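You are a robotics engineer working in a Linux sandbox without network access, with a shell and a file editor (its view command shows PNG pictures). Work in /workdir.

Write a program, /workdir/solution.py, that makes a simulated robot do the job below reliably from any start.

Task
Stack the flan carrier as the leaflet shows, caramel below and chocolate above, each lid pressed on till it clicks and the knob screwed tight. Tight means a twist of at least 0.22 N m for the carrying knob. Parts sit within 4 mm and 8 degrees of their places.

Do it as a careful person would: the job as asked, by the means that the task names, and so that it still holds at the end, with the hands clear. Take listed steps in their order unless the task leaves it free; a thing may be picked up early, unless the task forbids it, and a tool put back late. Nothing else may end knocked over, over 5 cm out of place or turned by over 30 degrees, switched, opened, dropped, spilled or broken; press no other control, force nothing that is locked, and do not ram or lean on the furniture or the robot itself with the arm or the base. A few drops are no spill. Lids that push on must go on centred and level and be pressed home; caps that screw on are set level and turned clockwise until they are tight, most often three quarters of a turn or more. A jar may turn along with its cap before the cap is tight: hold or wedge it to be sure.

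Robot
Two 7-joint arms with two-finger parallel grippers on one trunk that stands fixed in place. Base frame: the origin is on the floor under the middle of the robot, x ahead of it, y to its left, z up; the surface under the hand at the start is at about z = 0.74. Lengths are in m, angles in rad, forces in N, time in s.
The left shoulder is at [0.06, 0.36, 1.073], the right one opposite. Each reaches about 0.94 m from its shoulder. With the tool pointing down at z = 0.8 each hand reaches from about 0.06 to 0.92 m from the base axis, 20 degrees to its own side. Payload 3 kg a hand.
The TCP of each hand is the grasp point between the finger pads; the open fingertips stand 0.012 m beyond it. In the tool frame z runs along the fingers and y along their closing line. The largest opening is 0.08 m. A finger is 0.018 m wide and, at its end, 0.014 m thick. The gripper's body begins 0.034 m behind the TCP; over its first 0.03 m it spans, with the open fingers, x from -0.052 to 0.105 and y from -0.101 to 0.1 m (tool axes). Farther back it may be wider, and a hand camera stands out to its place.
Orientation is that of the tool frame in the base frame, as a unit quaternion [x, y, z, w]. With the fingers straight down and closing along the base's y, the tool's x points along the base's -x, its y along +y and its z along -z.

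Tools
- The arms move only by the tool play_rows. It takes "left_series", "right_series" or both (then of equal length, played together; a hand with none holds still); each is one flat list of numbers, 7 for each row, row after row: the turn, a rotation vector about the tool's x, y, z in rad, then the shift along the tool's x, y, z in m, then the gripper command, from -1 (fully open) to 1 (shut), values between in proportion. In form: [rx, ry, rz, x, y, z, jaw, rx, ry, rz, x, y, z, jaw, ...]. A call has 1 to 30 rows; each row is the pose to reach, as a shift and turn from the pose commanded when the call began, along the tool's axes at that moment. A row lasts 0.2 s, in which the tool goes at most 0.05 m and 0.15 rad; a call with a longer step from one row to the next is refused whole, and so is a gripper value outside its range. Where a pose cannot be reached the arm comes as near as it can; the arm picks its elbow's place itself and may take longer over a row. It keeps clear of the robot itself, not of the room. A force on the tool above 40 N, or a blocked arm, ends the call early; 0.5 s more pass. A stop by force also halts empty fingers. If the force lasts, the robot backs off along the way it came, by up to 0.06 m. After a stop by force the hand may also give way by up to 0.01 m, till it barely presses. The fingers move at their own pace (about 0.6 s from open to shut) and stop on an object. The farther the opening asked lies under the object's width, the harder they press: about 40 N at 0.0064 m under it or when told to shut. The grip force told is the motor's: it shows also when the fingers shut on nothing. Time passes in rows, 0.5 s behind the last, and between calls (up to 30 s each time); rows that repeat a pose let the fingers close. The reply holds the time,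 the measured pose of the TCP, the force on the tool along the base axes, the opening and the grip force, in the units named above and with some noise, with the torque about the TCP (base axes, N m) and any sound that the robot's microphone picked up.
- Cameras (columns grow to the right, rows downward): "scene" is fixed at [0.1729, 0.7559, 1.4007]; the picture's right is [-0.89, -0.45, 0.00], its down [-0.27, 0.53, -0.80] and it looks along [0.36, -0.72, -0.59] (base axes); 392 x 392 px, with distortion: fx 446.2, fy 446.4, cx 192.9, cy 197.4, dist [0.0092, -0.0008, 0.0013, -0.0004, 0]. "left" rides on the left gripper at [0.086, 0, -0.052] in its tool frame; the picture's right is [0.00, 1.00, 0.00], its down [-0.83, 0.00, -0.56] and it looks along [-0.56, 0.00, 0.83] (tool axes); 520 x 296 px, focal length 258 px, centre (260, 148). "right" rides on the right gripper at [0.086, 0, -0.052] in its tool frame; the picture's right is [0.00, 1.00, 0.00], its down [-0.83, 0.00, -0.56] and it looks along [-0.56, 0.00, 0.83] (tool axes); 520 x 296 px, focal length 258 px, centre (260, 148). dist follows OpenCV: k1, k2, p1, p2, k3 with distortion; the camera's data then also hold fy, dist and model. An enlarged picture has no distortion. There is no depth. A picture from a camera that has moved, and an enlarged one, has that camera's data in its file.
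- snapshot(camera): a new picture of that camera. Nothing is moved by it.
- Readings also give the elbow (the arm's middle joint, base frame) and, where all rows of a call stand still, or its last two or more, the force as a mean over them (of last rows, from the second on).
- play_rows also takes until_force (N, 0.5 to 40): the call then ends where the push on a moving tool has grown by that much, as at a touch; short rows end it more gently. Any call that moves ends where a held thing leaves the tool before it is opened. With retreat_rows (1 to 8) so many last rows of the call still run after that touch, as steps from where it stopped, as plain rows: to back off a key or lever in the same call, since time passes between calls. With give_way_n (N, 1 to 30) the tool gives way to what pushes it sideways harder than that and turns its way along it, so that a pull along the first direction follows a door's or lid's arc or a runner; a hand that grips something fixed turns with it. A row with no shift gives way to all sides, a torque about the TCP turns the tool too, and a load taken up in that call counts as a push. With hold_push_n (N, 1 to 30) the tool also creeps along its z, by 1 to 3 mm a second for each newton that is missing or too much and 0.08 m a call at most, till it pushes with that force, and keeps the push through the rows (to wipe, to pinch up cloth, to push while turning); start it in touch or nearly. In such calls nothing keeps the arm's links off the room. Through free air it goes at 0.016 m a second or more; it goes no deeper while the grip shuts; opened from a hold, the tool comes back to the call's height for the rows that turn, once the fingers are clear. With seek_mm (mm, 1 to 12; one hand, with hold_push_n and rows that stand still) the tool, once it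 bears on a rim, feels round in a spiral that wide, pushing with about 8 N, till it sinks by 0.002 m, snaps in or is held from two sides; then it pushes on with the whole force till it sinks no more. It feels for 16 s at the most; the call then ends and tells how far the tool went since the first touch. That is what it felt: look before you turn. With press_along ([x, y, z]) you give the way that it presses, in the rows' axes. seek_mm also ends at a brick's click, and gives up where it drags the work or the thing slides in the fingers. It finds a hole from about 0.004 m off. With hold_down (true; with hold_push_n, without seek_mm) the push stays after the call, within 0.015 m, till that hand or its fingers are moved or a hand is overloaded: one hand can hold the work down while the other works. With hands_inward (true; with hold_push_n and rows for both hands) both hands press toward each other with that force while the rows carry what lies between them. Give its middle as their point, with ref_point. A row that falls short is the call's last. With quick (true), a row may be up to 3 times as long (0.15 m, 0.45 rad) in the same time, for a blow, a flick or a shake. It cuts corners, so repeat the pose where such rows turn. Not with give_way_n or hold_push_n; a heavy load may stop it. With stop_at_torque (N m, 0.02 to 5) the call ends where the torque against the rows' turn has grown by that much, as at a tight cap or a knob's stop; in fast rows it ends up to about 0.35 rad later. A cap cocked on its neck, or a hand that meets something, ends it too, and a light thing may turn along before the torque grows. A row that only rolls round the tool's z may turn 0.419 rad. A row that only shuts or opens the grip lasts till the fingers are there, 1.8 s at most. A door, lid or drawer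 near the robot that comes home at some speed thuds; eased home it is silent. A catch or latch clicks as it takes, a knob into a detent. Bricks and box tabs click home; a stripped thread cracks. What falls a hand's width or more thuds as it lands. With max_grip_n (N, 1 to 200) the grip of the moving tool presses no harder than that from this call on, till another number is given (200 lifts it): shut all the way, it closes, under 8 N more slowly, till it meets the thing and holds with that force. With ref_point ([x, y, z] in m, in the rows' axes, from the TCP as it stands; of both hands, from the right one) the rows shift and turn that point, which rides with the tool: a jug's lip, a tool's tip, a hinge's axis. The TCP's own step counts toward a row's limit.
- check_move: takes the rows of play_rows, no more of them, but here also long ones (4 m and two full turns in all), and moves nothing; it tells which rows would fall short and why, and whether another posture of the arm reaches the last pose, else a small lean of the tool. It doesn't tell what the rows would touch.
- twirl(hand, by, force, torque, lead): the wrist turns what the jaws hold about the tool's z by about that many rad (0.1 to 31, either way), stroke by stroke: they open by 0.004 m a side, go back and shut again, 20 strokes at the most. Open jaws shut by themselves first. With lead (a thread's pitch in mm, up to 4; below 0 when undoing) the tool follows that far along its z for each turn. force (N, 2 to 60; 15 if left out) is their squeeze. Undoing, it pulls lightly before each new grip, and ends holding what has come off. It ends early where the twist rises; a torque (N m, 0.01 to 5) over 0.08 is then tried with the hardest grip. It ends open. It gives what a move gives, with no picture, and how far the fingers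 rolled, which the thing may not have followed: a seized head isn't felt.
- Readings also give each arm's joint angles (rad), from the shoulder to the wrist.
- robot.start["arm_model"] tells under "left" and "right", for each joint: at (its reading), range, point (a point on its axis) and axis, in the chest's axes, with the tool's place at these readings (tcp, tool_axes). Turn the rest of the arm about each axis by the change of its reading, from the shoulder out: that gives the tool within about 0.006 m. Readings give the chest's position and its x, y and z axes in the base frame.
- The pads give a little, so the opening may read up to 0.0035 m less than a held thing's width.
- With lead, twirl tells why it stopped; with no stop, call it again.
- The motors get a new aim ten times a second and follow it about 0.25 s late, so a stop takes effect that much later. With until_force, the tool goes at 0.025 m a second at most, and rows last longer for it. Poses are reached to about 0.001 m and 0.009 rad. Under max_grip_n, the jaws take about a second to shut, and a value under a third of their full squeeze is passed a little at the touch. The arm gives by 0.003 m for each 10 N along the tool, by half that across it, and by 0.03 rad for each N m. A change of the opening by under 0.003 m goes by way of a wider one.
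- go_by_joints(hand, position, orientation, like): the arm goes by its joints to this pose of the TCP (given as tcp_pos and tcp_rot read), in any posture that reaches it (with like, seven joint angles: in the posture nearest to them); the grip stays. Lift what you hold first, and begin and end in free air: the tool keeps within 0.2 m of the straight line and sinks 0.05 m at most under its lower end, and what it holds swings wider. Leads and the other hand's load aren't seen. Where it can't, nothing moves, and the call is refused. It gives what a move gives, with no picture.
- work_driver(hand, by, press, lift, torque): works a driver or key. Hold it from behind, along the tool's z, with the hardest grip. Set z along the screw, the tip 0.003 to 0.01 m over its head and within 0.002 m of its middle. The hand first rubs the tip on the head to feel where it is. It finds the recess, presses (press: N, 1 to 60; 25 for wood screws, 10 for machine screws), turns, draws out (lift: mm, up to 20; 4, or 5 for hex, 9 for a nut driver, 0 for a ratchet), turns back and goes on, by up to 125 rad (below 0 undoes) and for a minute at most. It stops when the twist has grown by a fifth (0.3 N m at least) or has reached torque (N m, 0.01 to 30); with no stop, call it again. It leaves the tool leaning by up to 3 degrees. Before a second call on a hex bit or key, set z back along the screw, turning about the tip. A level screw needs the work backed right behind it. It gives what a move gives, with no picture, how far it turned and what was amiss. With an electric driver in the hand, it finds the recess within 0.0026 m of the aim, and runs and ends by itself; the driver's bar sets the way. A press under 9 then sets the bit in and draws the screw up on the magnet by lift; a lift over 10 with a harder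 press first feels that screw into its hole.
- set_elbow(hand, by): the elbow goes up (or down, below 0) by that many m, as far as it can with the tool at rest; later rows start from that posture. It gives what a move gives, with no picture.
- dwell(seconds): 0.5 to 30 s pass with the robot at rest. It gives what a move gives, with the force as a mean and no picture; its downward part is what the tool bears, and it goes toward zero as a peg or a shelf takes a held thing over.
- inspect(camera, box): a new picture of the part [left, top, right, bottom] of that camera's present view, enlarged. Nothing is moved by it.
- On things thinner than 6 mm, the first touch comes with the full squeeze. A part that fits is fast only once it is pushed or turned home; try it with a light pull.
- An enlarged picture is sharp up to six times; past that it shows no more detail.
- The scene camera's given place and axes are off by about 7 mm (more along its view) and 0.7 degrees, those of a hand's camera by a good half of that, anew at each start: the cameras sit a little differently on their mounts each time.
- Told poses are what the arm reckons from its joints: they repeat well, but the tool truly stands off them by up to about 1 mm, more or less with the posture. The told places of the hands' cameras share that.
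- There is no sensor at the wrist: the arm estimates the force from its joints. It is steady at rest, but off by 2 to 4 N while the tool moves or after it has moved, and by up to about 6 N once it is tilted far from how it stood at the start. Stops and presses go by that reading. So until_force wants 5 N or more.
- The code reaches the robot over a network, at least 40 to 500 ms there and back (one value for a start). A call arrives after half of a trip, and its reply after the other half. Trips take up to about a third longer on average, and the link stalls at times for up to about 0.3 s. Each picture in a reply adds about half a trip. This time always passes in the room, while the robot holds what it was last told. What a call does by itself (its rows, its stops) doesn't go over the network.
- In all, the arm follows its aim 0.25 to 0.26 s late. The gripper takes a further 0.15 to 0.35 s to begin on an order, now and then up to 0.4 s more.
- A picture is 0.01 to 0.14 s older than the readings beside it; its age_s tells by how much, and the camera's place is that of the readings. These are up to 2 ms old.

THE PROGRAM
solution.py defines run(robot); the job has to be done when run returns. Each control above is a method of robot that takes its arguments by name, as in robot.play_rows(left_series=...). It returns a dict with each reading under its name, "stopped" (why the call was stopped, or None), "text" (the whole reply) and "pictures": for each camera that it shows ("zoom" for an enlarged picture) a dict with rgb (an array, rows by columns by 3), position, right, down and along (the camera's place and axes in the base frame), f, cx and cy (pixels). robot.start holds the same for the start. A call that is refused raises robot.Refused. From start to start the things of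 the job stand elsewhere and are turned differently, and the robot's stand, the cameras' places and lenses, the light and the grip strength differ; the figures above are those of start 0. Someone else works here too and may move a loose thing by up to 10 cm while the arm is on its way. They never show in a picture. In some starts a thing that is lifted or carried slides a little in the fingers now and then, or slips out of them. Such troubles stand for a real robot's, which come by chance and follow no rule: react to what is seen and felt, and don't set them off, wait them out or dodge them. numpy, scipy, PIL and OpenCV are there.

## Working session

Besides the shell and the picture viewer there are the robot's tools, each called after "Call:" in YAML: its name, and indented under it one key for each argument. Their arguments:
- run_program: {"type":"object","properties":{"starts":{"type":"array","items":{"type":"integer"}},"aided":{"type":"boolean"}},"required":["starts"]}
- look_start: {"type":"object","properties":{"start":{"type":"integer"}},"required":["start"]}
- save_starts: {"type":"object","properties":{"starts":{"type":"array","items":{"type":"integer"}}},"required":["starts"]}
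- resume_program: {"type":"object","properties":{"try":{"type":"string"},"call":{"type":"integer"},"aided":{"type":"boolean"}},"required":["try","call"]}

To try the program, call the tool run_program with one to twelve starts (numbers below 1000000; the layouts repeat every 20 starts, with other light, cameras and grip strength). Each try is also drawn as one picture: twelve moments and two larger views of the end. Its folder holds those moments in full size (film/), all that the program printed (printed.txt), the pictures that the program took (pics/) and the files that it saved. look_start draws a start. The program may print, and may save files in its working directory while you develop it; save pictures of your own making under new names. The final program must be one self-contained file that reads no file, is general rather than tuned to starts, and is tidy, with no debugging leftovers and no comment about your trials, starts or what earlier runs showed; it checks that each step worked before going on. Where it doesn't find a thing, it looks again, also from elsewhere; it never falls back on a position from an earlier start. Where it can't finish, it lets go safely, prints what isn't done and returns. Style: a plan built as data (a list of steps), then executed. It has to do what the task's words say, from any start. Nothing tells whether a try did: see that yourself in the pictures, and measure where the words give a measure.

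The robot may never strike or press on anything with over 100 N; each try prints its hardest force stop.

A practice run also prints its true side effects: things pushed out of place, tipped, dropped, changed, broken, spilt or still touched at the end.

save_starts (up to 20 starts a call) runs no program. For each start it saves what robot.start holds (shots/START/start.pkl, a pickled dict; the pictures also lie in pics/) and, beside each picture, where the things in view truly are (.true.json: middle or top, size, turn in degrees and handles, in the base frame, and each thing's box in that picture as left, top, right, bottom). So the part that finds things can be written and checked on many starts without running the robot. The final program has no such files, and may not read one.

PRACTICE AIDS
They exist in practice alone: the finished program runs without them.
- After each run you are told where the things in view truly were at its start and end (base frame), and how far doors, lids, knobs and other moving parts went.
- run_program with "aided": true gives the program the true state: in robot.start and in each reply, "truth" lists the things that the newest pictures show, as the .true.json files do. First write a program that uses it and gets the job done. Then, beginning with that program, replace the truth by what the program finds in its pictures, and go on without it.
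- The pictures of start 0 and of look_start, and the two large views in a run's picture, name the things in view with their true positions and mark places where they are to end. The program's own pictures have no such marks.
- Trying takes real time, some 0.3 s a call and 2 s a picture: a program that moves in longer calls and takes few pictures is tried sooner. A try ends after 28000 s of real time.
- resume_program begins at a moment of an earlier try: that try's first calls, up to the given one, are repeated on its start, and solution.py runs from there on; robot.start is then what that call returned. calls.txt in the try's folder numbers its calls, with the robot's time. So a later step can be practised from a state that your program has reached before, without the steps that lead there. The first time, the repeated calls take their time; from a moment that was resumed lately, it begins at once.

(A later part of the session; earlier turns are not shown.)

```bash
cd /workdir && cat dev/debug.py && cat dev/drops.py && cat exp/e6.py && cat dev/t_search.py && ls runs | tail -30
```

```text
# ---- development aids
import time as _time
_T = {"truth": [], "t": 0.0, "calls": 0, "t0": _time.time()}
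def _fmt(x):
    if isinstance(x, np.ndarray): return str(np.round(x, 4).tolist())
    return str(x)
def _true(p):
    best = None
    for t in _T["truth"]:
        c = np.array(t["centre"], float)
        if "rack" in t["name"] and "cup rack" in t["name"]: c = c + 0.012 * heading(rad(t["yaw"] + 90))
        w = {"base": "base", "short spacer": "short", "long spacer": "long", "rack": "rack", "caramel cup": "caramel", "chocolate cup": "chocolate", "yellow lid": "lid", "red lid": "lid", "washer": "washer", "knob": "knob"}[p.kind.name]
        if w in t["name"] and gap(c, p.pos) < 0.015 and abs(t["foot_top_z"][0] - p.pos[2]) < 0.02:
            best = f" T({(p.pos[0]-c[0])*1e3:.1f},{(p.pos[1]-c[1])*1e3:.1f},{(p.pos[2]-t['foot_top_z'][0])*1e3:.1f})" + (f"y{t['yaw']}" if p.kind is RACK else "") + (f"tilt{t['tilt']}" if t["tilt"] else "")
    return best or ""
def log(*items):
    out, prev = [], None
    for x in items:
        if isinstance(x, Part):
            if prev is None:
                out.append(f"{x.kind.name}@{x.pos[0]:.4f},{x.pos[1]:.4f},{x.pos[2]:.4f} s{x.score:.2f}" + (f" y{math.degrees(wrap(x.yaw-math.pi, TAU/3)):.1f}" if x.kind is RACK else "") + _true(x)); prev = x
            else:
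                d = (prev.pos - x.pos) * 1e3; out.append(f"d({d[0]:.1f},{d[1]:.1f},{d[2]:.1f})" + (f" dy{math.degrees(wrap(prev.yaw-x.yaw)):.1f}" if x.kind is RACK else "")); prev = None
        else: out.append(_fmt(x))
    out = [o.replace(",0.7400", "") for o in out]
    _T.setdefault("log", []).append(f"[{_T['calls']} {_T['t']:.0f} {_time.time()-_T['t0']:.0f}] " + " ".join(out))
    open("log.txt", "a").write(_T["log"][-1] + "\n")
def in_tool(arm): return (arm.rot.T @ (arm.held.pos - arm.pos) * 1e3).round(1)
def traced(reply):
    _T["calls"] += 1
    if "truth" in reply and reply.get("pictures"): _T["truth"] = reply["truth"]
    return reply
def trace(arm, reply):
    if reply["t"] == 0: return
    _T["calls"] += 1; _T["t"] = reply["t"]
    extra = [l[:160] for l in reply["text"].split("\n") if l and not l.startswith(("stops so", "t:", "left_", "right_", "chest", "left joints", "right joints", "truth")) and "changed by as much as was asked" not in l]
    if extra: log("   !", arm.side, arm.pos, extra)
def report(scene):
    log("lens", [((a.lens.shift*1e3).round(1).tolist(), np.degrees(a.lens.twist).round(2).tolist()) for a in scene.arms], "facing", round(math.degrees(scene.facing), 1), "cloud", len(scene.cloud))
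    log("base", scene.stack.base)
    log("loose", " ".join(f"{p.kind.name}@{p.pos[0]:.3f},{p.pos[1]:.3f}:{p.score:.1f}" for p in scene.loose))
    np.save("cloud.npy", scene.cloud)
def summary(job):
    log("end", [round(math.degrees(wrap(y - math.pi, TAU/3)),1) for y in job.scene.stack.yaws], f"real {_time.time()-_T['t0']:.0f}s cpu {_time.process_time():.0f}s")
def astray(part):
    log("ASTRAY", part, [(t["name"], t["centre"], t["tilt"]) for t in _T["truth"] if gap(t["centre"], part.pos) < 0.15])

# ---- practice only: lets parts fall on purpose
import random as _r
class TimeUp(Exception): pass
class Dropper:
    def __init__(self, robot):
        self._robot, self.job, self.phase = robot, None, None
        self.rng = _r.Random(int(abs(sum(robot.start["pictures"]["scene"]["rgb"].ravel()[::97].astype(int)))))
    def __getattr__(self, name): return getattr(self._robot, name)
    def arm_drop(self):
        self.phase = self.rng.choice(["travel"] * 5 + ["hover"] * 2 + ["descent"] * 3); self.guarded = 0
    def play_rows(self, **kw):
        if _T["t"] > 2100: raise TimeUp()
        key = "left_series" if "left_series" in kw else "right_series"
        arm = self.job.scene.arms[key[0] == "r"]; rows = np.reshape(kw[key], (-1, 7)); k = None
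        if self.phase and arm.held and arm.lean == 0:
            if "until_force" in kw:
                self.guarded += 1
                if self.phase == "hover": k = 0
                if self.phase == "descent" and self.guarded == 2: k = self.rng.randrange(0, max(1, int(len(rows) * 0.6)))
            elif self.phase == "travel" and len(rows) > 6: k = self.rng.randrange(2, len(rows) - 3)
        if k is None: return self._robot.play_rows(**kw)
        log("DROP", self.phase, k, len(rows), arm.held.kind.name); moving = self.phase == "travel"; self.phase = None
        wide = max(-1.0, 1 - (arm.width + 0.012) / 0.04)
        if moving:
            rows = rows[:k + 3].copy(); rows[k:, 6] = wide
            self._robot.play_rows(**{key: rows.ravel().tolist()})
        else:
            if k: self._robot.play_rows(**{**kw, key: rows[:k].ravel().tolist()}); _T["calls"] += 1
            self._robot.play_rows(**{key: [0, 0, 0, 0, 0, 0, wide] * 3})
        _T["calls"] += 1
        return self._robot.play_rows(**{key: [0, 0, 0, 0, 0, 0, 1.0] * 3})

def run(robot):
    try: run2(robot)
    except TimeUp: print('TIME UP')
def run2(robot):
    robot = Dropper(robot); job = robot.job = Job(robot); scene = job.scene
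    scene.survey()
    hover = job.hover; want = [False]
    def hover2(*a):
        if want[0]: robot.arm_drop(); want[0] = False
        return hover(*a)
    job.hover = hover2
    steps = [s for s in PLAN if s.action in ("thread", "seat", "press", "start")]
    chosen = robot.rng.sample(steps, 2) + robot.rng.sample([s for s in steps if s.kind in (SHORT, LONG)], 1) + [steps[-1]]
    for step in PLAN:
        if step.action == "align": continue
        if step.action == "screw":
            arm = job.at_knob(step); log("at knob", arm.pos, scene.stack.base); arm.let_go(); break
        want[0] = step in chosen
        ok = job.carry_out(step); robot.phase = None
        if not ok:
            print("FAILED", step.action, step.kind.name); break
    job.finish(); summary(job)
import sys,time,re,pickle,os; sys.path.insert(0,'/workdir/dev')
exec(open('/workdir/dev/ov.py').read())
K={k.name:k for k in LOOSE}
STEPS=[s for s in PLAN if s.action in('thread','seat','press')]
def trace(*a): pass
def report(*a): pass
def fmt(x):
    if isinstance(x,Part): return f"{x.kind.name}@{x.middle.round(3).tolist()} t{math.degrees(x.tilt):.0f} s{x.score:.2f}"
    return str(np.round(x,3).tolist()) if isinstance(x,np.ndarray) else str(x)
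def log(*a): print('    ',*map(fmt,a),flush=True)
class Fake:
    def __init__(s,n): s.start=pickle.load(open(f'/workdir/shots/{n%20}/start.pkl','rb'))
def surveyed(run):
    sc=Scene(Fake(int(run.split('start')[1])))
    sc.travel=lambda *a:None
    for arm in sc.arms:
        it=iter(pics(run,arm.side))
        def snap(arm=arm,it=it):
            p=next(it); L=Lens(); L.white=np.ones(3); v=fingers(View(p,L),0.08)
            return p,arm.lens,v.fingers
        arm.snapshot=snap; arm.go=lambda *a:None
    sc.survey(); return sc
def at(sc,run,call,base=None):
    "brings the scene to the state before a call"
    steps=[]
    for l in open(f'/workdir/runs/{run}/log.txt'):
        if int(l[1:].split()[0])>call: break
        m=re.search(r'\] held \D+@([-\d.]+),([-\d.]+)',l)
        if m: sc.loose=[p for p in sc.loose if gap(p.pos,[float(v) for v in m.groups()])>0.02]
        m=re.search(r'== (\w+) (\D+) (\w+)$',l.strip())
        if m:
            key=[s for s in STEPS if (s.action,s.kind.name,str(s.ring))==m.groups()]
            if key:
                st=key[0] if key[0].kind is not RACK else key[int(any(s.kind is LONG for s in steps))]
                if st not in steps: steps.append(st)
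        m=re.search(r'\] (?:tier .*)?base base@([-\d.]+),([-\d.]+)|tier .* base@([-\d.]+),([-\d.]+)',l)
        if m: base=[float(v) for v in m.groups() if v]
    sc.stack=Stack(Part(BASE,np.array([*base,TABLE])),sc.stack.yaws,tuple(steps[:-1]))
def snaps(run,a,b):
    return [int(l.split()[0]) for l in open(f'/workdir/runs/{run}/calls.txt') if 'snapshot' in l and a<=int(l.split()[0])<=b]
def replay(sc,run,kind,point,calls,w=0.08):
    L={a.side:a.lens for a in sc.arms}
    views=[view_at(run,L,c,w) for c in calls]
    for v in views:
        st=sc.stack.found(v)
        if st: sc.stack=st; break
    sc.find_stack=lambda arm:None; sc.orbit=lambda p:iter(views)
    t=time.time(); r=sc.search(kind,np.array([*point,TABLE])); print(f'  -> {fmt(r)} {time.time()-t:.0f}s')
    if r:
        ways=sc.ways_to_take(r); print('  ways',len(ways),sorted([(round(x[0],3),x[1].side,round(math.degrees(x[2].yaw)),round(math.degrees(x[2].tilt)),round(math.degrees(righting_lean(r,x[2])))) for x in ways],reverse=True)[:4])
    return r,views
if __name__=='__main__':
    run,kind,x,y,a,b=sys.argv[1:7]
    sc=surveyed(run); at(sc,run,int(a)); calls=snaps(run,int(a),int(b)); print(run,calls)
    replay(sc,run,K[kind],(float(x),float(y)),calls[-4:])
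027_start4
027_start5
027_start6
027_start7
027_start8
027_start9
028_start60
028_start61
028_start62
028_start63
028_start64
028_start65
028_start66
028_start67
028_start68
028_start69
028_start70
028_start71
029_start20
029_start21
029_start22
029_start24
029_start27
029_start28
029_start34
029_start37
029_start39
029_start43
029_start45
029_start53
```

```bash
cd /workdir && grep -n -E "DROP|SLIP|ASTRAY|suspect|search|rescue|TROUBLE|down|foreign|==" runs/029_start22/log.txt | cut -c1-230 | tail -70
```

```text
339:[567 1448 2233] rescue grip [0.6067, 0.1282, 0.7814] 0.0402
341:[580 1472 2265]    suspect [0.5868, 0.0005, 0.762] long spacer@0.5886,0.0205,0.7572 s0.42 73
342:[580 1472 2272]    suspect [0.6428, 0.1525, 0.754] long spacer@0.6502,0.1223,0.7496 s0.48 86
343:[580 1472 2278]    suspect [0.6348, 0.2085, 0.782] long spacer@0.6252,0.2268,0.7730 s0.50 49
344:[580 1472 2287]    suspect [0.5988, 0.0925, 0.87] long spacer@0.5966,0.1052,0.8588 s0.43 38
345:[580 1472 2290] search 4 [0.6068, 0.1285, 0.7507] None None
347:[591 1513 2332]    suspect [0.588, 0.0052, 0.762] long spacer@0.5852,0.0228,0.7572 s0.41 73
348:[591 1513 2343]    suspect [0.632, 0.2092, 0.778] long spacer@0.6236,0.2191,0.7754 s0.55 46
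349:[591 1513 2352]    suspect [0.636, 0.1572, 0.758] long spacer@0.6460,0.1512,0.7575 s0.47 81
350:[591 1513 2366]    suspect [0.852, 0.0612, 0.782] long spacer@0.8748,0.0512,0.7585 s0.29 42
360:[591 1513 2372] search 4 [0.688, 0.1732, 0.7602] None None
364:[605 1562 2425]    suspect [0.5888, -0.004, 0.758] long spacer@0.5924,-0.0332,0.7492 s0.35 74
365:[605 1562 2432]    suspect [0.5808, -0.028, 0.758] long spacer@0.5746,-0.0380,0.7496 s0.44 90
366:[605 1562 2435]    suspect [0.6048, 0.16, 0.762] long spacer@0.5865,0.1525,0.7575 s0.65 82
369:[605 1562 2440] search 4 [0.6648, -0.012, 0.7595] long spacer@0.5865,0.1525,0.7575 s1.00 82
370:[605 1562 2441] rescue left [0.6052, 0.1589, 0.7602] [49.0, -20.0, -101.0] -0.0098 0.5
371:[612 1594 2477] rescue grip [0.6051, 0.1572, 0.8058] 0.0572
373:[625 1619 2510]    suspect [0.5888, 0.0148, 0.766] long spacer@0.5866,0.0244,0.7573 s0.49 75
374:[625 1619 2514]    suspect [0.6368, 0.1588, 0.762] long spacer@0.6418,0.1675,0.7535 s0.50 82
375:[625 1619 2517]    suspect [0.6448, 0.2148, 0.778] long spacer@0.6422,0.2306,0.7676 s0.52 46
376:[625 1619 2521]    suspect [0.6688, 0.1828, 0.778] long spacer@0.6750,0.1789,0.7754 s0.39 46
379:[625 1619 2524] search 4 [0.6048, 0.1588, 0.7601] None None
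382:[637 1662 2576]    suspect [0.5819, -0.0253, 0.758] long spacer@0.5803,-0.0409,0.7571 s0.46 72
383:[637 1662 2580]    suspect [0.6139, -0.3173, 0.818] long spacer@0.6345,-0.3110,0.7939 s0.33 48
384:[637 1662 2588]    suspect [0.5939, 0.0667, 0.834] long spacer@0.6024,0.0732,0.8053 s0.36 15
385:[637 1662 2593]    suspect [0.6299, -0.3053, 0.774] long spacer@0.6406,-0.3005,0.7561 s0.50 58
387:[637 1662 2595] search 4 [0.5539, -0.1253, 0.756] None None
389:[649 1710 2662]    suspect [0.587, 0.0108, 0.762] long spacer@0.5831,0.0260,0.7571 s0.50 71
390:[649 1710 2670]    suspect [0.639, 0.1548, 0.758] long spacer@0.6415,0.1670,0.7495 s0.49 80
391:[649 1710 2675]    suspect [0.643, 0.2108, 0.782] long spacer@0.6445,0.2286,0.7684 s0.49 44
392:[649 1710 2687]    suspect [0.667, 0.1828, 0.774] long spacer@0.6435,0.1623,0.7561 s0.38 58
393:[649 1710 2691] search 4 [0.595, 0.1548, 0.7515] None None
395:[660 1751 2746]    suspect [0.576, 0.004, 0.766] long spacer@0.5801,0.0168,0.7557 s0.45 53
396:[660 1751 2750]    suspect [0.24, 0.052, 0.79] long spacer@0.2466,0.0592,0.7820 s0.25 19
397:[660 1751 2757]    suspect [0.24, -0.044, 0.814] long spacer@0.2558,-0.0391,0.8072 s0.22 24
398:[660 1751 2767]    suspect [0.244, -0.18, 0.818] long spacer@0.2541,-0.1747,0.8110 s0.26 21
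401:[660 1751 2770] search 4 [0.42, 0.0, 0.74] None None
419:[668 1785 2817] TROUBLE no long spacer could be gripped
420:[668 1785 2817] == thread long spacer None
422:[679 1808 2854]    suspect [0.5848, 0.0148, 0.766] long spacer@0.5861,0.0239,0.7570 s0.48 69
423:[679 1808 2858]    suspect [0.6368, 0.1548, 0.758] long spacer@0.6411,0.1655,0.7494 s0.49 77
424:[679 1808 2861]    suspect [0.6448, 0.2148, 0.778] long spacer@0.6439,0.2293,0.7684 s0.54 45
425:[679 1808 2866]    suspect [0.6648, 0.1828, 0.778] long spacer@0.6407,0.1631,0.7563 s0.36 60
427:[679 1808 2869] search 4 [0.6048, 0.1588, 0.7601] None None
431:[693 1857 2927]    suspect [0.5836, -0.0259, 0.762] long spacer@0.5767,0.0009,0.7574 s0.44 77
432:[693 1857 2930]    suspect [0.6476, 0.1221, 0.754] long spacer@0.6613,0.1141,0.7496 s0.61 89
433:[693 1857 2932] search 4 [0.5476, -0.0499, 0.7595] long spacer@0.6613,0.1141,0.7496 s1.00 89
434:[693 1857 2933] rescue left [0.6473, 0.1283, 0.7564] [-45.0, 28.0, 117.0] -0.0115 0.0
437:[705 1893 2980] rescue grip [0.6488, 0.1281, 0.7632] 0.0
439:[718 1917 3018]    suspect [0.5876, 0.012, 0.766] long spacer@0.5892,0.0250,0.7573 s0.45 75
440:[718 1917 3020]    suspect [0.6396, 0.212, 0.778] long spacer@0.6314,0.2277,0.7763 s0.45 49
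441:[718 1917 3023]    suspect [0.6396, 0.164, 0.754] long spacer@0.6490,0.1389,0.7496 s0.39 89
442:[718 1917 3026]    suspect [0.4636, 0.188, 0.894] long spacer@0.4735,0.1962,0.8872 s0.34 23
446:[718 1917 3029] search 4 [0.6476, 0.128, 0.7501] None None
448:[729 1954 3074]    suspect [0.584, 0.0012, 0.758] long spacer@0.5893,0.0177,0.7573 s0.40 77
449:[729 1954 3077]    suspect [0.636, 0.2132, 0.778] long spacer@0.6296,0.2269,0.7747 s0.51 47
450:[729 1954 3081]    suspect [0.636, 0.1652, 0.758] long spacer@0.6446,0.1551,0.7576 s0.44 88
451:[729 1954 3084]    suspect [0.652, 0.1892, 0.81] long spacer@0.6371,0.2114,0.7883 s0.38 49
454:[729 1954 3088] search 4 [0.688, 0.1732, 0.7602] None None
460:[745 2004 3146]    suspect [0.5808, -0.028, 0.758] long spacer@0.5779,-0.0391,0.7496 s0.43 89
461:[745 2004 3150]    suspect [0.5888, -0.004, 0.758] long spacer@0.6007,-0.0028,0.7561 s0.34 70
462:[745 2004 3152]    suspect [0.6608, 0.124, 0.75] long spacer@0.6386,0.1369,0.7495 s0.62 81
465:[745 2004 3154] search 4 [0.6648, -0.012, 0.7595] long spacer@0.6386,0.1369,0.7495 s1.00 81
466:[745 2004 3155] rescue left [0.6557, 0.1269, 0.7564] [-30.0, 28.0, -53.0] -0.0113 0.0
471:[759 2046 3215] rescue grip [0.6575, 0.1269, 0.763] 0.0
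473:[772 2071 3255]    suspect [0.5872, 0.0112, 0.762] long spacer@0.5883,0.0226,0.7573 s0.44 75
474:[772 2071 3258]    suspect [0.6232, 0.2112, 0.782] long spacer@0.6079,0.2241,0.7678 s0.47 49
475:[772 2071 3260]    suspect [0.4712, 0.1872, 0.894] long spacer@0.4804,0.1971,0.8871 s0.36 24
476:[772 2071 3264]    suspect [0.6432, 0.1712, 0.79] long spacer@0.6422,0.1638,0.7872 s0.43 49
478:[772 2071 3266] search 4 [0.6552, 0.1272, 0.7525] None None
```

```bash
cd /workdir && grep -n -E "DROP|SLIP|ASTRAY|suspect|search|rescue|TROUBLE|down|foreign|==|thud|!" runs/029_start39/log.txt | cut -c1-230 | tail -45
```

```text
459:[655 1652 3111] search 4 [0.68, 0.25, 0.74] knob@0.6155,0.1534,0.7486 s1.00 51
460:[655 1652 3111] TROUBLE no hand can get at the fallen knob
461:[655 1652 3111] == start knob None
463:[666 1690 3178]    suspect [0.5911, 0.1335, 0.766] knob@0.6054,0.1481,0.7451 s0.57 29
464:[666 1690 3184]    suspect [0.4351, 0.2255, 0.89] knob@0.4413,0.2532,0.8886 s0.43 48
465:[666 1690 3204]    suspect [0.4191, 0.1015, 0.842] knob@0.4192,0.0869,0.8332 s0.30 24
466:[666 1690 3214]    suspect [0.4391, 0.3215, 0.894] knob@0.4433,0.3385,0.8915 s0.38 48
467:[666 1690 3217] search 4 [0.5951, 0.1495, 0.7654] None None
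469:[669 1727 3257]    ! right [0.522, -0.56, 1.1197] ['right hand out of reach, approached as far as the arm can: row 1']
470:[678 1747 3301]    suspect [0.8008, -0.0387, 0.786] knob@0.8011,-0.0460,0.7925 s0.13 142
471:[678 1747 3322]    suspect [0.8528, -0.3547, 0.866] knob@0.8879,-0.3494,0.8336 s0.45 48
472:[678 1747 3337]    suspect [0.5808, -0.0107, 0.794] knob@0.5947,0.0101,0.7636 s0.59 49
473:[678 1747 3360]    suspect [0.5488, -0.3827, 0.786] knob@0.5400,-0.3828,0.7640 s0.46 49
475:[678 1747 3361] search 4 [0.7008, -0.1987, 0.7668] None None
477:[690 1805 3454]    suspect [0.588, 0.142, 0.762] knob@0.6150,0.1536,0.7486 s0.68 51
478:[690 1805 3456] search 4 [0.68, 0.25, 0.74] knob@0.6150,0.1536,0.7486 s1.00 51
479:[690 1805 3456] TROUBLE no hand can get at the fallen knob
480:[690 1805 3456] == start knob None
482:[701 1842 3527]    suspect [0.591, 0.1358, 0.766] knob@0.5780,0.1385,0.7990 s0.49 150
483:[701 1842 3534]    suspect [0.431, 0.2198, 0.89] knob@0.4387,0.2480,0.8861 s0.44 41
484:[701 1842 3556]    suspect [0.423, 0.0998, 0.846] knob@0.4207,0.0878,0.8343 s0.30 21
485:[701 1842 3565]    suspect [0.439, 0.3198, 0.894] knob@0.4363,0.2920,0.8927 s0.43 48
486:[701 1842 3566] search 4 [0.595, 0.1478, 0.7654] None None
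487:[711 1896 3666]    suspect [0.8488, -0.3507, 0.866] knob@0.8830,-0.3438,0.8345 s0.46 47
488:[711 1896 3688]    suspect [0.8008, -0.0387, 0.782] knob@0.7998,-0.0409,0.7919 s0.13 140
489:[711 1896 3713]    suspect [0.5528, -0.3827, 0.794] knob@0.5365,-0.3804,0.7573 s0.45 56
490:[711 1896 3733]    suspect [0.5808, -0.0107, 0.794] knob@0.5958,0.0119,0.7638 s0.56 49
491:[711 1896 3735] search 4 [0.7008, -0.1987, 0.7668] None None
493:[714 1933 3774]    ! left [0.5207, 0.5593, 1.1206] ['left hand out of reach, approached as far as the arm can: row 1']
495:[725 1956 3825]    suspect [0.588, 0.142, 0.766] knob@0.6100,0.1494,0.7469 s0.71 39
496:[725 1956 3847]    suspect [0.816, 0.122, 0.81] knob@0.8268,0.1192,0.8029 s0.15 151
497:[725 1956 3853]    suspect [0.484, 0.294, 0.902] knob@0.4713,0.3226,0.8945 s0.48 47
498:[725 1956 3863]    suspect [0.804, 0.43, 0.882] knob@0.7916,0.4635,0.8545 s0.33 49
499:[725 1956 3865] search 4 [0.68, 0.25, 0.74] None None
501:[736 2010 3949]    suspect [0.62, 0.064, 0.762] knob@0.6265,0.0664,0.7944 s0.40 146
502:[736 2010 3968]    suspect [0.8, -0.04, 0.786] knob@0.8020,-0.0343,0.7935 s0.18 145
503:[736 2010 3976]    suspect [0.492, 0.104, 0.894] knob@0.4843,0.0966,0.8920 s0.56 47
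504:[736 2010 4003]    suspect [0.852, 0.084, 0.87] knob@0.8805,0.0786,0.8332 s0.26 39
505:[736 2010 4005] search 4 [0.68, 0.0, 0.74] None None
508:[744 2054 4062]    ! left [0.417, 0.3102, 1.0413] ['left hand out of reach, approached as far as the arm can: row 1']
509:[749 2066 4094]    suspect [0.58, 0.142, 0.77] knob@0.5999,0.1171,0.7588 s0.65 72
510:[749 2066 4095] search 4 [0.42, 0.25, 0.74] knob@0.5999,0.1171,0.7588 s1.00 72
511:[749 2066 4096] rescue left [0.5799, 0.146, 0.7703] [-85.0, -28.0, 41.0] -0.0086 0.47
512:[754 2091 4148]    ! left [0.5815, 0.1503, 0.8642] ['stopped in row 2 (left hand): the force on the tool passed its limit at 40 N (the readings are from after the stop); the commanded pose is now the measured one']
513:[757 2096 4182] rescue grip [0.5806, 0.1497, 0.839] 0.0794
```

```bash
cd /workdir && sed -n 1,340p runs/029_start22/log.txt | grep -n -E "DROP|SLIP|ASTRAY|suspect|search|rescue|TROUBLE|down|foreign|== thread long" | cut -c1-200 | tail -75; cat dev/ov.py
```

```text
69:[135 349 509] TROUBLE the short spacer slipped out of the fingers
71:[135 349 509] ASTRAY short spacer@0.6740,0.1366,0.9226 s1.00 [('flan carrier base', [0.64, 0.18, 0.808], 0), ('short spacer', [0.714, 0.085, 0.75], 0), ('chocolate flan cup', [0.769, 0.175, 0.76], 
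85:[158 395 564]    suspect [0.682, 0.1286, 0.758] short spacer@0.6814,0.1283,0.7462 s0.88 T(1.4,1.3,-1.8) 2
94:[158 395 573] search 4 [0.674, 0.1366, 0.9226] short spacer@0.6811,0.1284,0.7488 s1.00 T(1.1,1.4,0.8) 0
95:[158 395 575] rescue left [0.6811, 0.1282, 0.7685] [-200.0, -10.0, -10.0] 0.009 0.01
96:[162 420 595] rescue grip [0.6813, 0.1287, 0.7689] 0.0184
98:[168 436 618] down short spacer@0.6736,0.4354 s100.00
100:[180 463 650]    suspect [0.6736, 0.4354, 0.754] short spacer@0.6736,0.4363,0.7398 s0.93 T(0.6,0.3,-0.2) 1
101:[180 463 651]    suspect [0.7176, 0.6074, 0.842] short spacer@0.7227,0.6099,0.8373 s0.59 43
102:[180 463 655]    suspect [0.6296, 0.6234, 0.758] short spacer@0.6361,0.6331,0.7495 s0.44 72
103:[180 463 658]    suspect [0.6056, 0.6154, 0.766] short spacer@0.6075,0.6077,0.7572 s0.45 76
106:[180 463 661] search 4 [0.6736, 0.4354, 0.75] None None
194:[296 683 982] DROP travel 4 15 yellow lid
195:[298 688 988] SLIP left yellow lid@0.7004,0.0634,0.9165 s1.00 [0.6994, 0.0631, 0.9396] None
196:[299 689 990] TROUBLE the yellow lid slipped out of the fingers
198:[299 689 990] ASTRAY yellow lid@0.7004,0.0634,0.9165 s1.00 [('flan carrier base', [0.639, 0.179, 0.808], 0), ('short spacer', [0.639, 0.18, 0.758], 0), ('cup rack', [0.628, 0.178, 0.779], 0), ('ca
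200:[310 711 1035]    suspect [0.7004, 0.0634, 0.762] yellow lid@0.6994,0.0621,0.7416 s0.96 T(0.4,0.1,1.6) 5
201:[310 711 1059]    suspect [0.8844, 0.1074, 0.846] yellow lid@0.8836,0.1091,0.8473 s0.29 49
202:[310 711 1081]    suspect [0.8484, 0.2314, 0.77] yellow lid@0.8503,0.2130,0.7687 s0.49 52
203:[310 711 1097]    suspect [0.8524, 0.2074, 0.778] yellow lid@0.8536,0.2147,0.7647 s0.48 54
209:[310 711 1100] search 4 [0.7004, 0.0634, 0.9165] None None
241:[349 814 1230] == thread long spacer None
247:[358 829 1249] DROP travel 6 17 long spacer
248:[360 833 1255] SLIP left long spacer@0.5669,-0.0012,0.9341 s0.80 [0.5658, -0.0019, 0.9705] None
249:[361 835 1257] TROUBLE the long spacer slipped out of the fingers
250:[361 835 1257] == thread long spacer None
251:[361 835 1257] ASTRAY long spacer@0.5669,-0.0012,0.9341 s0.80 [('chocolate flan cup', [0.534, 0.045, 0.76], 0), ('thick washer', [0.595, -0.118, 0.744], 0)]
253:[373 862 1301]    suspect [0.6589, 0.1188, 0.754] long spacer@0.6712,0.1136,0.7496 s0.57 90
254:[373 862 1306]    suspect [0.5909, 0.1508, 0.754] long spacer@0.5760,0.1513,0.7496 s0.64 84
256:[373 862 1309] search 4 [0.5669, -0.0012, 0.9341] long spacer@0.5760,0.1513,0.7496 s1.00 84
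257:[373 862 1311] rescue left [0.5955, 0.1549, 0.7564] [-169.0, 28.0, 112.0] -0.0114 0.0
258:[381 893 1361] rescue grip [0.5948, 0.1535, 0.8067] 0.0406
260:[395 922 1421]    suspect [0.611, 0.1388, 0.754] long spacer@0.6093,0.1244,0.7496 s0.46 90
261:[395 922 1431]    suspect [0.619, 0.1668, 0.77] long spacer@0.6067,0.1430,0.7576 s0.45 88
262:[395 922 1439]    suspect [0.651, 0.2068, 0.782] long spacer@0.6547,0.2223,0.7761 s0.50 46
263:[395 922 1444]    suspect [0.591, 0.2028, 0.754] long spacer@0.6125,0.1901,0.7495 s0.54 81
266:[395 922 1448] search 4 [0.595, 0.1548, 0.7515] None None
274:[414 984 1535]    suspect [0.5549, -0.1292, 0.758] long spacer@0.5419,-0.1287,0.7544 s0.68 81
276:[414 984 1542] search 4 [0.5469, -0.0492, 0.74] long spacer@0.5419,-0.1287,0.7544 s1.00 81
277:[414 984 1544] rescue right [0.5616, -0.1282, 0.7577] [181.0, -20.0, 61.0] -0.0099 0.0
278:[419 1009 1570] rescue grip [0.5623, -0.1276, 0.7784] 0.0402
279:[431 1035 1618]    suspect [0.5531, -0.1282, 0.754] long spacer@0.5386,-0.1264,0.7494 s0.69 79
281:[431 1035 1623] search 4 [0.5611, -0.1282, 0.7576] long spacer@0.5386,-0.1264,0.7494 s1.00 79
282:[431 1035 1625] rescue left [0.5582, -0.128, 0.7538] [-185.0, 0.0, 79.0] -0.0078 0.0
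283:[437 1062 1655] rescue grip [0.5594, -0.129, 0.7783] 0.04
286:[452 1096 1712]    suspect [0.5537, -0.128, 0.754] long spacer@0.5388,-0.1268,0.7494 s0.70 78
287:[452 1096 1718] search 4 [0.5577, -0.128, 0.7533] long spacer@0.5388,-0.1268,0.7494 s1.00 78
288:[452 1096 1720] rescue right [0.5583, -0.1269, 0.7538] [-0.0, 0.0, -78.0] -0.0068 0.0
289:[456 1115 1737] rescue grip [0.5593, -0.1272, 0.7783] 0.0402
290:[467 1137 1764]    suspect [0.5498, -0.1269, 0.758] long spacer@0.5359,-0.1222,0.7492 s0.67 74
291:[467 1137 1766] search 4 [0.5578, -0.1269, 0.7536] long spacer@0.5359,-0.1222,0.7492 s1.00 74
292:[467 1137 1767] rescue right [0.555, -0.1253, 0.7546] [171.0, 0.0, 74.0] -0.0076 0.0
293:[472 1161 1795] rescue grip [0.5555, -0.1251, 0.7782] 0.0402
294:[484 1187 1838]    suspect [0.5505, -0.1252, 0.754] long spacer@0.5349,-0.1230,0.7524 s0.66 79
295:[484 1187 1843] search 4 [0.5545, -0.1252, 0.7545] long spacer@0.5349,-0.1230,0.7524 s1.00 79
296:[484 1187 1844] rescue left [0.5544, -0.1253, 0.756] [-187.0, -10.0, 69.0] -0.0095 0.0
297:[490 1214 1868] rescue grip [0.555, -0.1255, 0.7776] 0.04
298:[503 1245 1915]    suspect [0.5499, -0.1253, 0.758] long spacer@0.5333,-0.1211,0.7531 s0.64 74
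300:[503 1245 1920] search 4 [0.5539, -0.1253, 0.756] long spacer@0.5333,-0.1211,0.7531 s1.00 74
301:[503 1245 1921] rescue right [0.5523, -0.1238, 0.7586] [217.0, 0.0, 68.0] -0.0004 0.68
302:[508 1272 1941] rescue grip [0.5525, -0.1242, 0.7586] 0.0352
306:[518 1302 1979] down long spacer@0.6648,-0.0120 s100.00
308:[531 1335 2033]    suspect [0.5848, -0.028, 0.758] long spacer@0.6028,-0.0160,0.7492 s0.44 74
309:[531 1335 2044]    suspect [0.5888, -0.004, 0.758] long spacer@0.5767,-0.0330,0.7576 s0.36 86
310:[531 1335 2056]    suspect [0.6848, 0.172, 0.762] long spacer@0.7034,0.1767,0.7488 s0.69 54
314:[531 1335 2063] search 4 [0.6648, -0.012, 0.7595] long spacer@0.7034,0.1767,0.7488 s1.00 54
315:[531 1335 2064] rescue left [0.6876, 0.1731, 0.7605] [-47.0, 20.0, 55.0] -0.0102 0.7
317:[538 1371 2106] rescue grip [0.6897, 0.1725, 0.7719] 0.0622
318:[540 1374 2111] TROUBLE the fallen long spacer could not be stood up
319:[540 1374 2111] == thread long spacer None
335:[562 1421 2186]    suspect [0.5836, -0.0259, 0.762] long spacer@0.5895,0.0016,0.7574 s0.44 77
336:[562 1421 2196]    suspect [0.6116, 0.1261, 0.75] long spacer@0.5881,0.1341,0.7496 s0.61 87
337:[562 1421 2202] search 4 [0.5476, -0.0499, 0.7595] long spacer@0.5881,0.1341,0.7496 s1.00 87
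338:[562 1421 2204] rescue left [0.6072, 0.1284, 0.756] [-17.0, -20.0, -107.0] -0.0119 0.0
339:[567 1448 2233] rescue grip [0.6067, 0.1282, 0.7814] 0.0402
import sys; sys.path.insert(0,'/workdir/dev')
from data import *
import glob as _g
for f in sorted(_g.glob('/workdir/src/[a-d]*.py')): exec(open(f).read())
def log(*a): pass
def pic(run,n):
    return load(_g.glob(f'/workdir/runs/{run}/pics/{n:03d}_*.png')[0])
def draw(view,parts,others=(),k=2):
    im=cv2.resize((view.rgb*170).clip(0,255).astype(np.uint8),None,fx=k,fy=k,interpolation=cv2.INTER_CUBIC)
    for p in parts:
        _,px,n=outline(p,view,[*parts,*others])
        if not len(px): continue
        off,good=find_edges(view,p.kind.colour,px,n,max(0.0012*view.scale(p.middle),2))
        for q,o,g in zip(px,off,good):
            ok=g and abs(o)<2*max(0.0003*view.scale(p.middle),0.5)
            cv2.circle(im,tuple(np.int32((q+0.5)*k*16-8)),12,(0,255,0) if ok else (255,0,255),-1,cv2.LINE_AA,4)
    return im[::-1,::-1]
def save(ims,cols,f='/tmp/m.png'):
    while len(ims)%cols: ims.append(np.zeros_like(ims[0]))
    Image.fromarray(np.vstack([np.hstack(ims[i:i+cols]) for i in range(0,len(ims),cols)])).save(f)
def tool(view):
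    "TCP pose from the camera's told place"
    C=np.array([[0,1,0],[-0.8278,0,-0.561],[-0.561,0,0.8278]])
    R=view.told_axes.T@C
    return view.told_eye-R@[0.086,0,-0.052],R
def fingers(view,w):
    p,R=tool(view); view.fingers=[Part(FINGER,p+R@[0,y*(w/2+0.007),0.013],R@DOWN) for y in (-1,1)]
    return view
def shot(run,call):
    calls=[int(l.split()[0]) for l in open(f'/workdir/runs/{run}/calls.txt') if 'snapshot' in l]
    files=sorted(f for f in _g.glob(f'/workdir/runs/{run}/pics/*.png') if not f.split('/')[-1].startswith('000'))
    files.sort(key=lambda f:int(f.split('/')[-1].split('_')[0]))
    return load(files[max(i for i,c in enumerate(calls) if c<=call)])
def lenses_of(run):
    import re
    m=eval(re.search(r'lens (\[.*\]) facing',open(f'/workdir/runs/{run}/log.txt').read()).group(1)); L={}
    for side,(s,t) in zip(('left','right'),m):
        L[side]=Lens(); L[side].balance(pics(run,side)[:11 if side=='left' else 7]); L[side].shift=np.array(s)/1e3; L[side].twist=np.radians(t)
    return L
def view_at(run,L,call,w):
    p=shot(run,call); return fingers(View(p,L['left' if 'left' in p['file'] else 'right']),w)
exec(open('/workdir/src/e_job.py').read().split('class Job')[0])
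def stack_with(n,pos,yaws):
    return Stack(Part(BASE,np.array([*pos,0.74])),tuple(math.pi+rad(y) for y in yaws),tuple([s for s in PLAN if s.action not in('align','tighten')][:n]))
```

```bash
cd /workdir && ls runs/029_start22 && cat dev/show2.py && grep -n "snapshot" runs/029_start22/calls.txt | awk -F: '{print $2}' | awk '$1>=360 && $1<=415 {printf "%s ", $1}'; sed -n 252,275p runs/029_start22/log.txt | cut -c1-250
```

```text
calls.txt
cloud.npy
film
film.png
log.txt
pics
printed.txt
solution.py
import sys; sys.path.insert(0,'/workdir/dev')
exec(open('/workdir/dev/ov.py').read())
cols=int(sys.argv[1]); ims=[]
for rc in sys.argv[2:]:
    run,c=rc.split(':'); p=shot(run,int(c)); im=np.ascontiguousarray(np.array(p['rgb'])[::-1,::-1,:3]); cv2.putText(im,rc,(5,20),0,0.6,(255,0,0),2); ims.append(im)
save(ims,cols)
363 366 368 370 373 385 388 390 392 395 397 399 402 407 409 411 414 [363 837 1261] tier 0 rack@0.6412,0.1821,0.7680 s0.80 y8.3 T(2.3,2.5,0.0)y-82.0 d(1.4,1.1,0.0) dy-0.0 base@0.6403,0.1812 s0.77 T(1.3,1.2,0.0) d(0.5,0.2,0.0)
[373 862 1301]    suspect [0.6589, 0.1188, 0.754] long spacer@0.6712,0.1136,0.7496 s0.57 90
[373 862 1306]    suspect [0.5909, 0.1508, 0.754] long spacer@0.5760,0.1513,0.7496 s0.64 84
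[373 862 1307]    new long spacer@0.5470,-0.0501 s0.96 T(2.0,-1.1,0.0)
[373 862 1309] search 4 [0.5669, -0.0012, 0.9341] long spacer@0.5760,0.1513,0.7496 s1.00 84
[373 862 1311] rescue left [0.5955, 0.1549, 0.7564] [-169.0, 28.0, 112.0] -0.0114 0.0
[381 893 1361] rescue grip [0.5948, 0.1535, 0.8067] 0.0406
[385 899 1373] tier 0 rack@0.6462,0.1853,0.7680 s0.77 y-41.6 T(0.7,1.6,0.0)y-12.0 d(5.9,4.1,0.0) dy70.1 base@0.6449,0.1843 s0.76 T(-0.1,1.3,0.0) d(4.6,3.2,0.0)
[395 922 1421]    suspect [0.611, 0.1388, 0.754] long spacer@0.6093,0.1244,0.7496 s0.46 90
[395 922 1431]    suspect [0.619, 0.1668, 0.77] long spacer@0.6067,0.1430,0.7576 s0.45 88
[395 922 1439]    suspect [0.651, 0.2068, 0.782] long spacer@0.6547,0.2223,0.7761 s0.50 46
[395 922 1444]    suspect [0.591, 0.2028, 0.754] long spacer@0.6125,0.1901,0.7495 s0.54 81
[395 922 1446]    new washer@1.0635,-0.1363 s0.56
[395 922 1448]    new short spacer@1.1237,0.2374 s0.41
[395 922 1448] search 4 [0.595, 0.1548, 0.7515] None None
[395 922 1449] grip left long spacer@0.5471,-0.0510 s2.75 T(2.1,-2.0,0.0) yaw -55 tilt 0 room -0.005
[397 947 1477] hover long spacer@0.5469,-0.0492 s1.00 T(1.9,-0.2,0.0) d(-0.2,1.8,0.0)
[397 947 1477]    seen long spacer@0.5469,-0.0492 s1.00 T(1.9,-0.2,0.0) cover 0.99
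[399 953 1483] level long spacer@0.5469,-0.0492 s0.00 T(1.9,-0.2,0.0) d(0.0,0.0,0.0)
[402 958 1491] tier 0 rack@0.6461,0.1848,0.7680 s0.83 y-41.5 T(0.6,1.1,0.0)y-12.0 d(1.2,0.5,0.0) dy0.1 base@0.6456,0.1832 s0.64 T(0.6,0.2,0.0) d(0.8,-1.1,0.0)
[404 963 1497] elbow right [0.244, -0.216, -0.609, 2.136, -0.138, 1.185, -0.305]
[405 964 1498]    ! right [0.5194, -0.5599, 1.1216] ['right hand out of reach, approached as far as the arm can: row 1']
[414 984 1535]    suspect [0.5549, -0.1292, 0.758] long spacer@0.5419,-0.1287,0.7544 s0.68 81
[414 984 1538]    new long spacer@0.5472,-0.0498 s0.96 T(2.2,-0.8,0.0)
```

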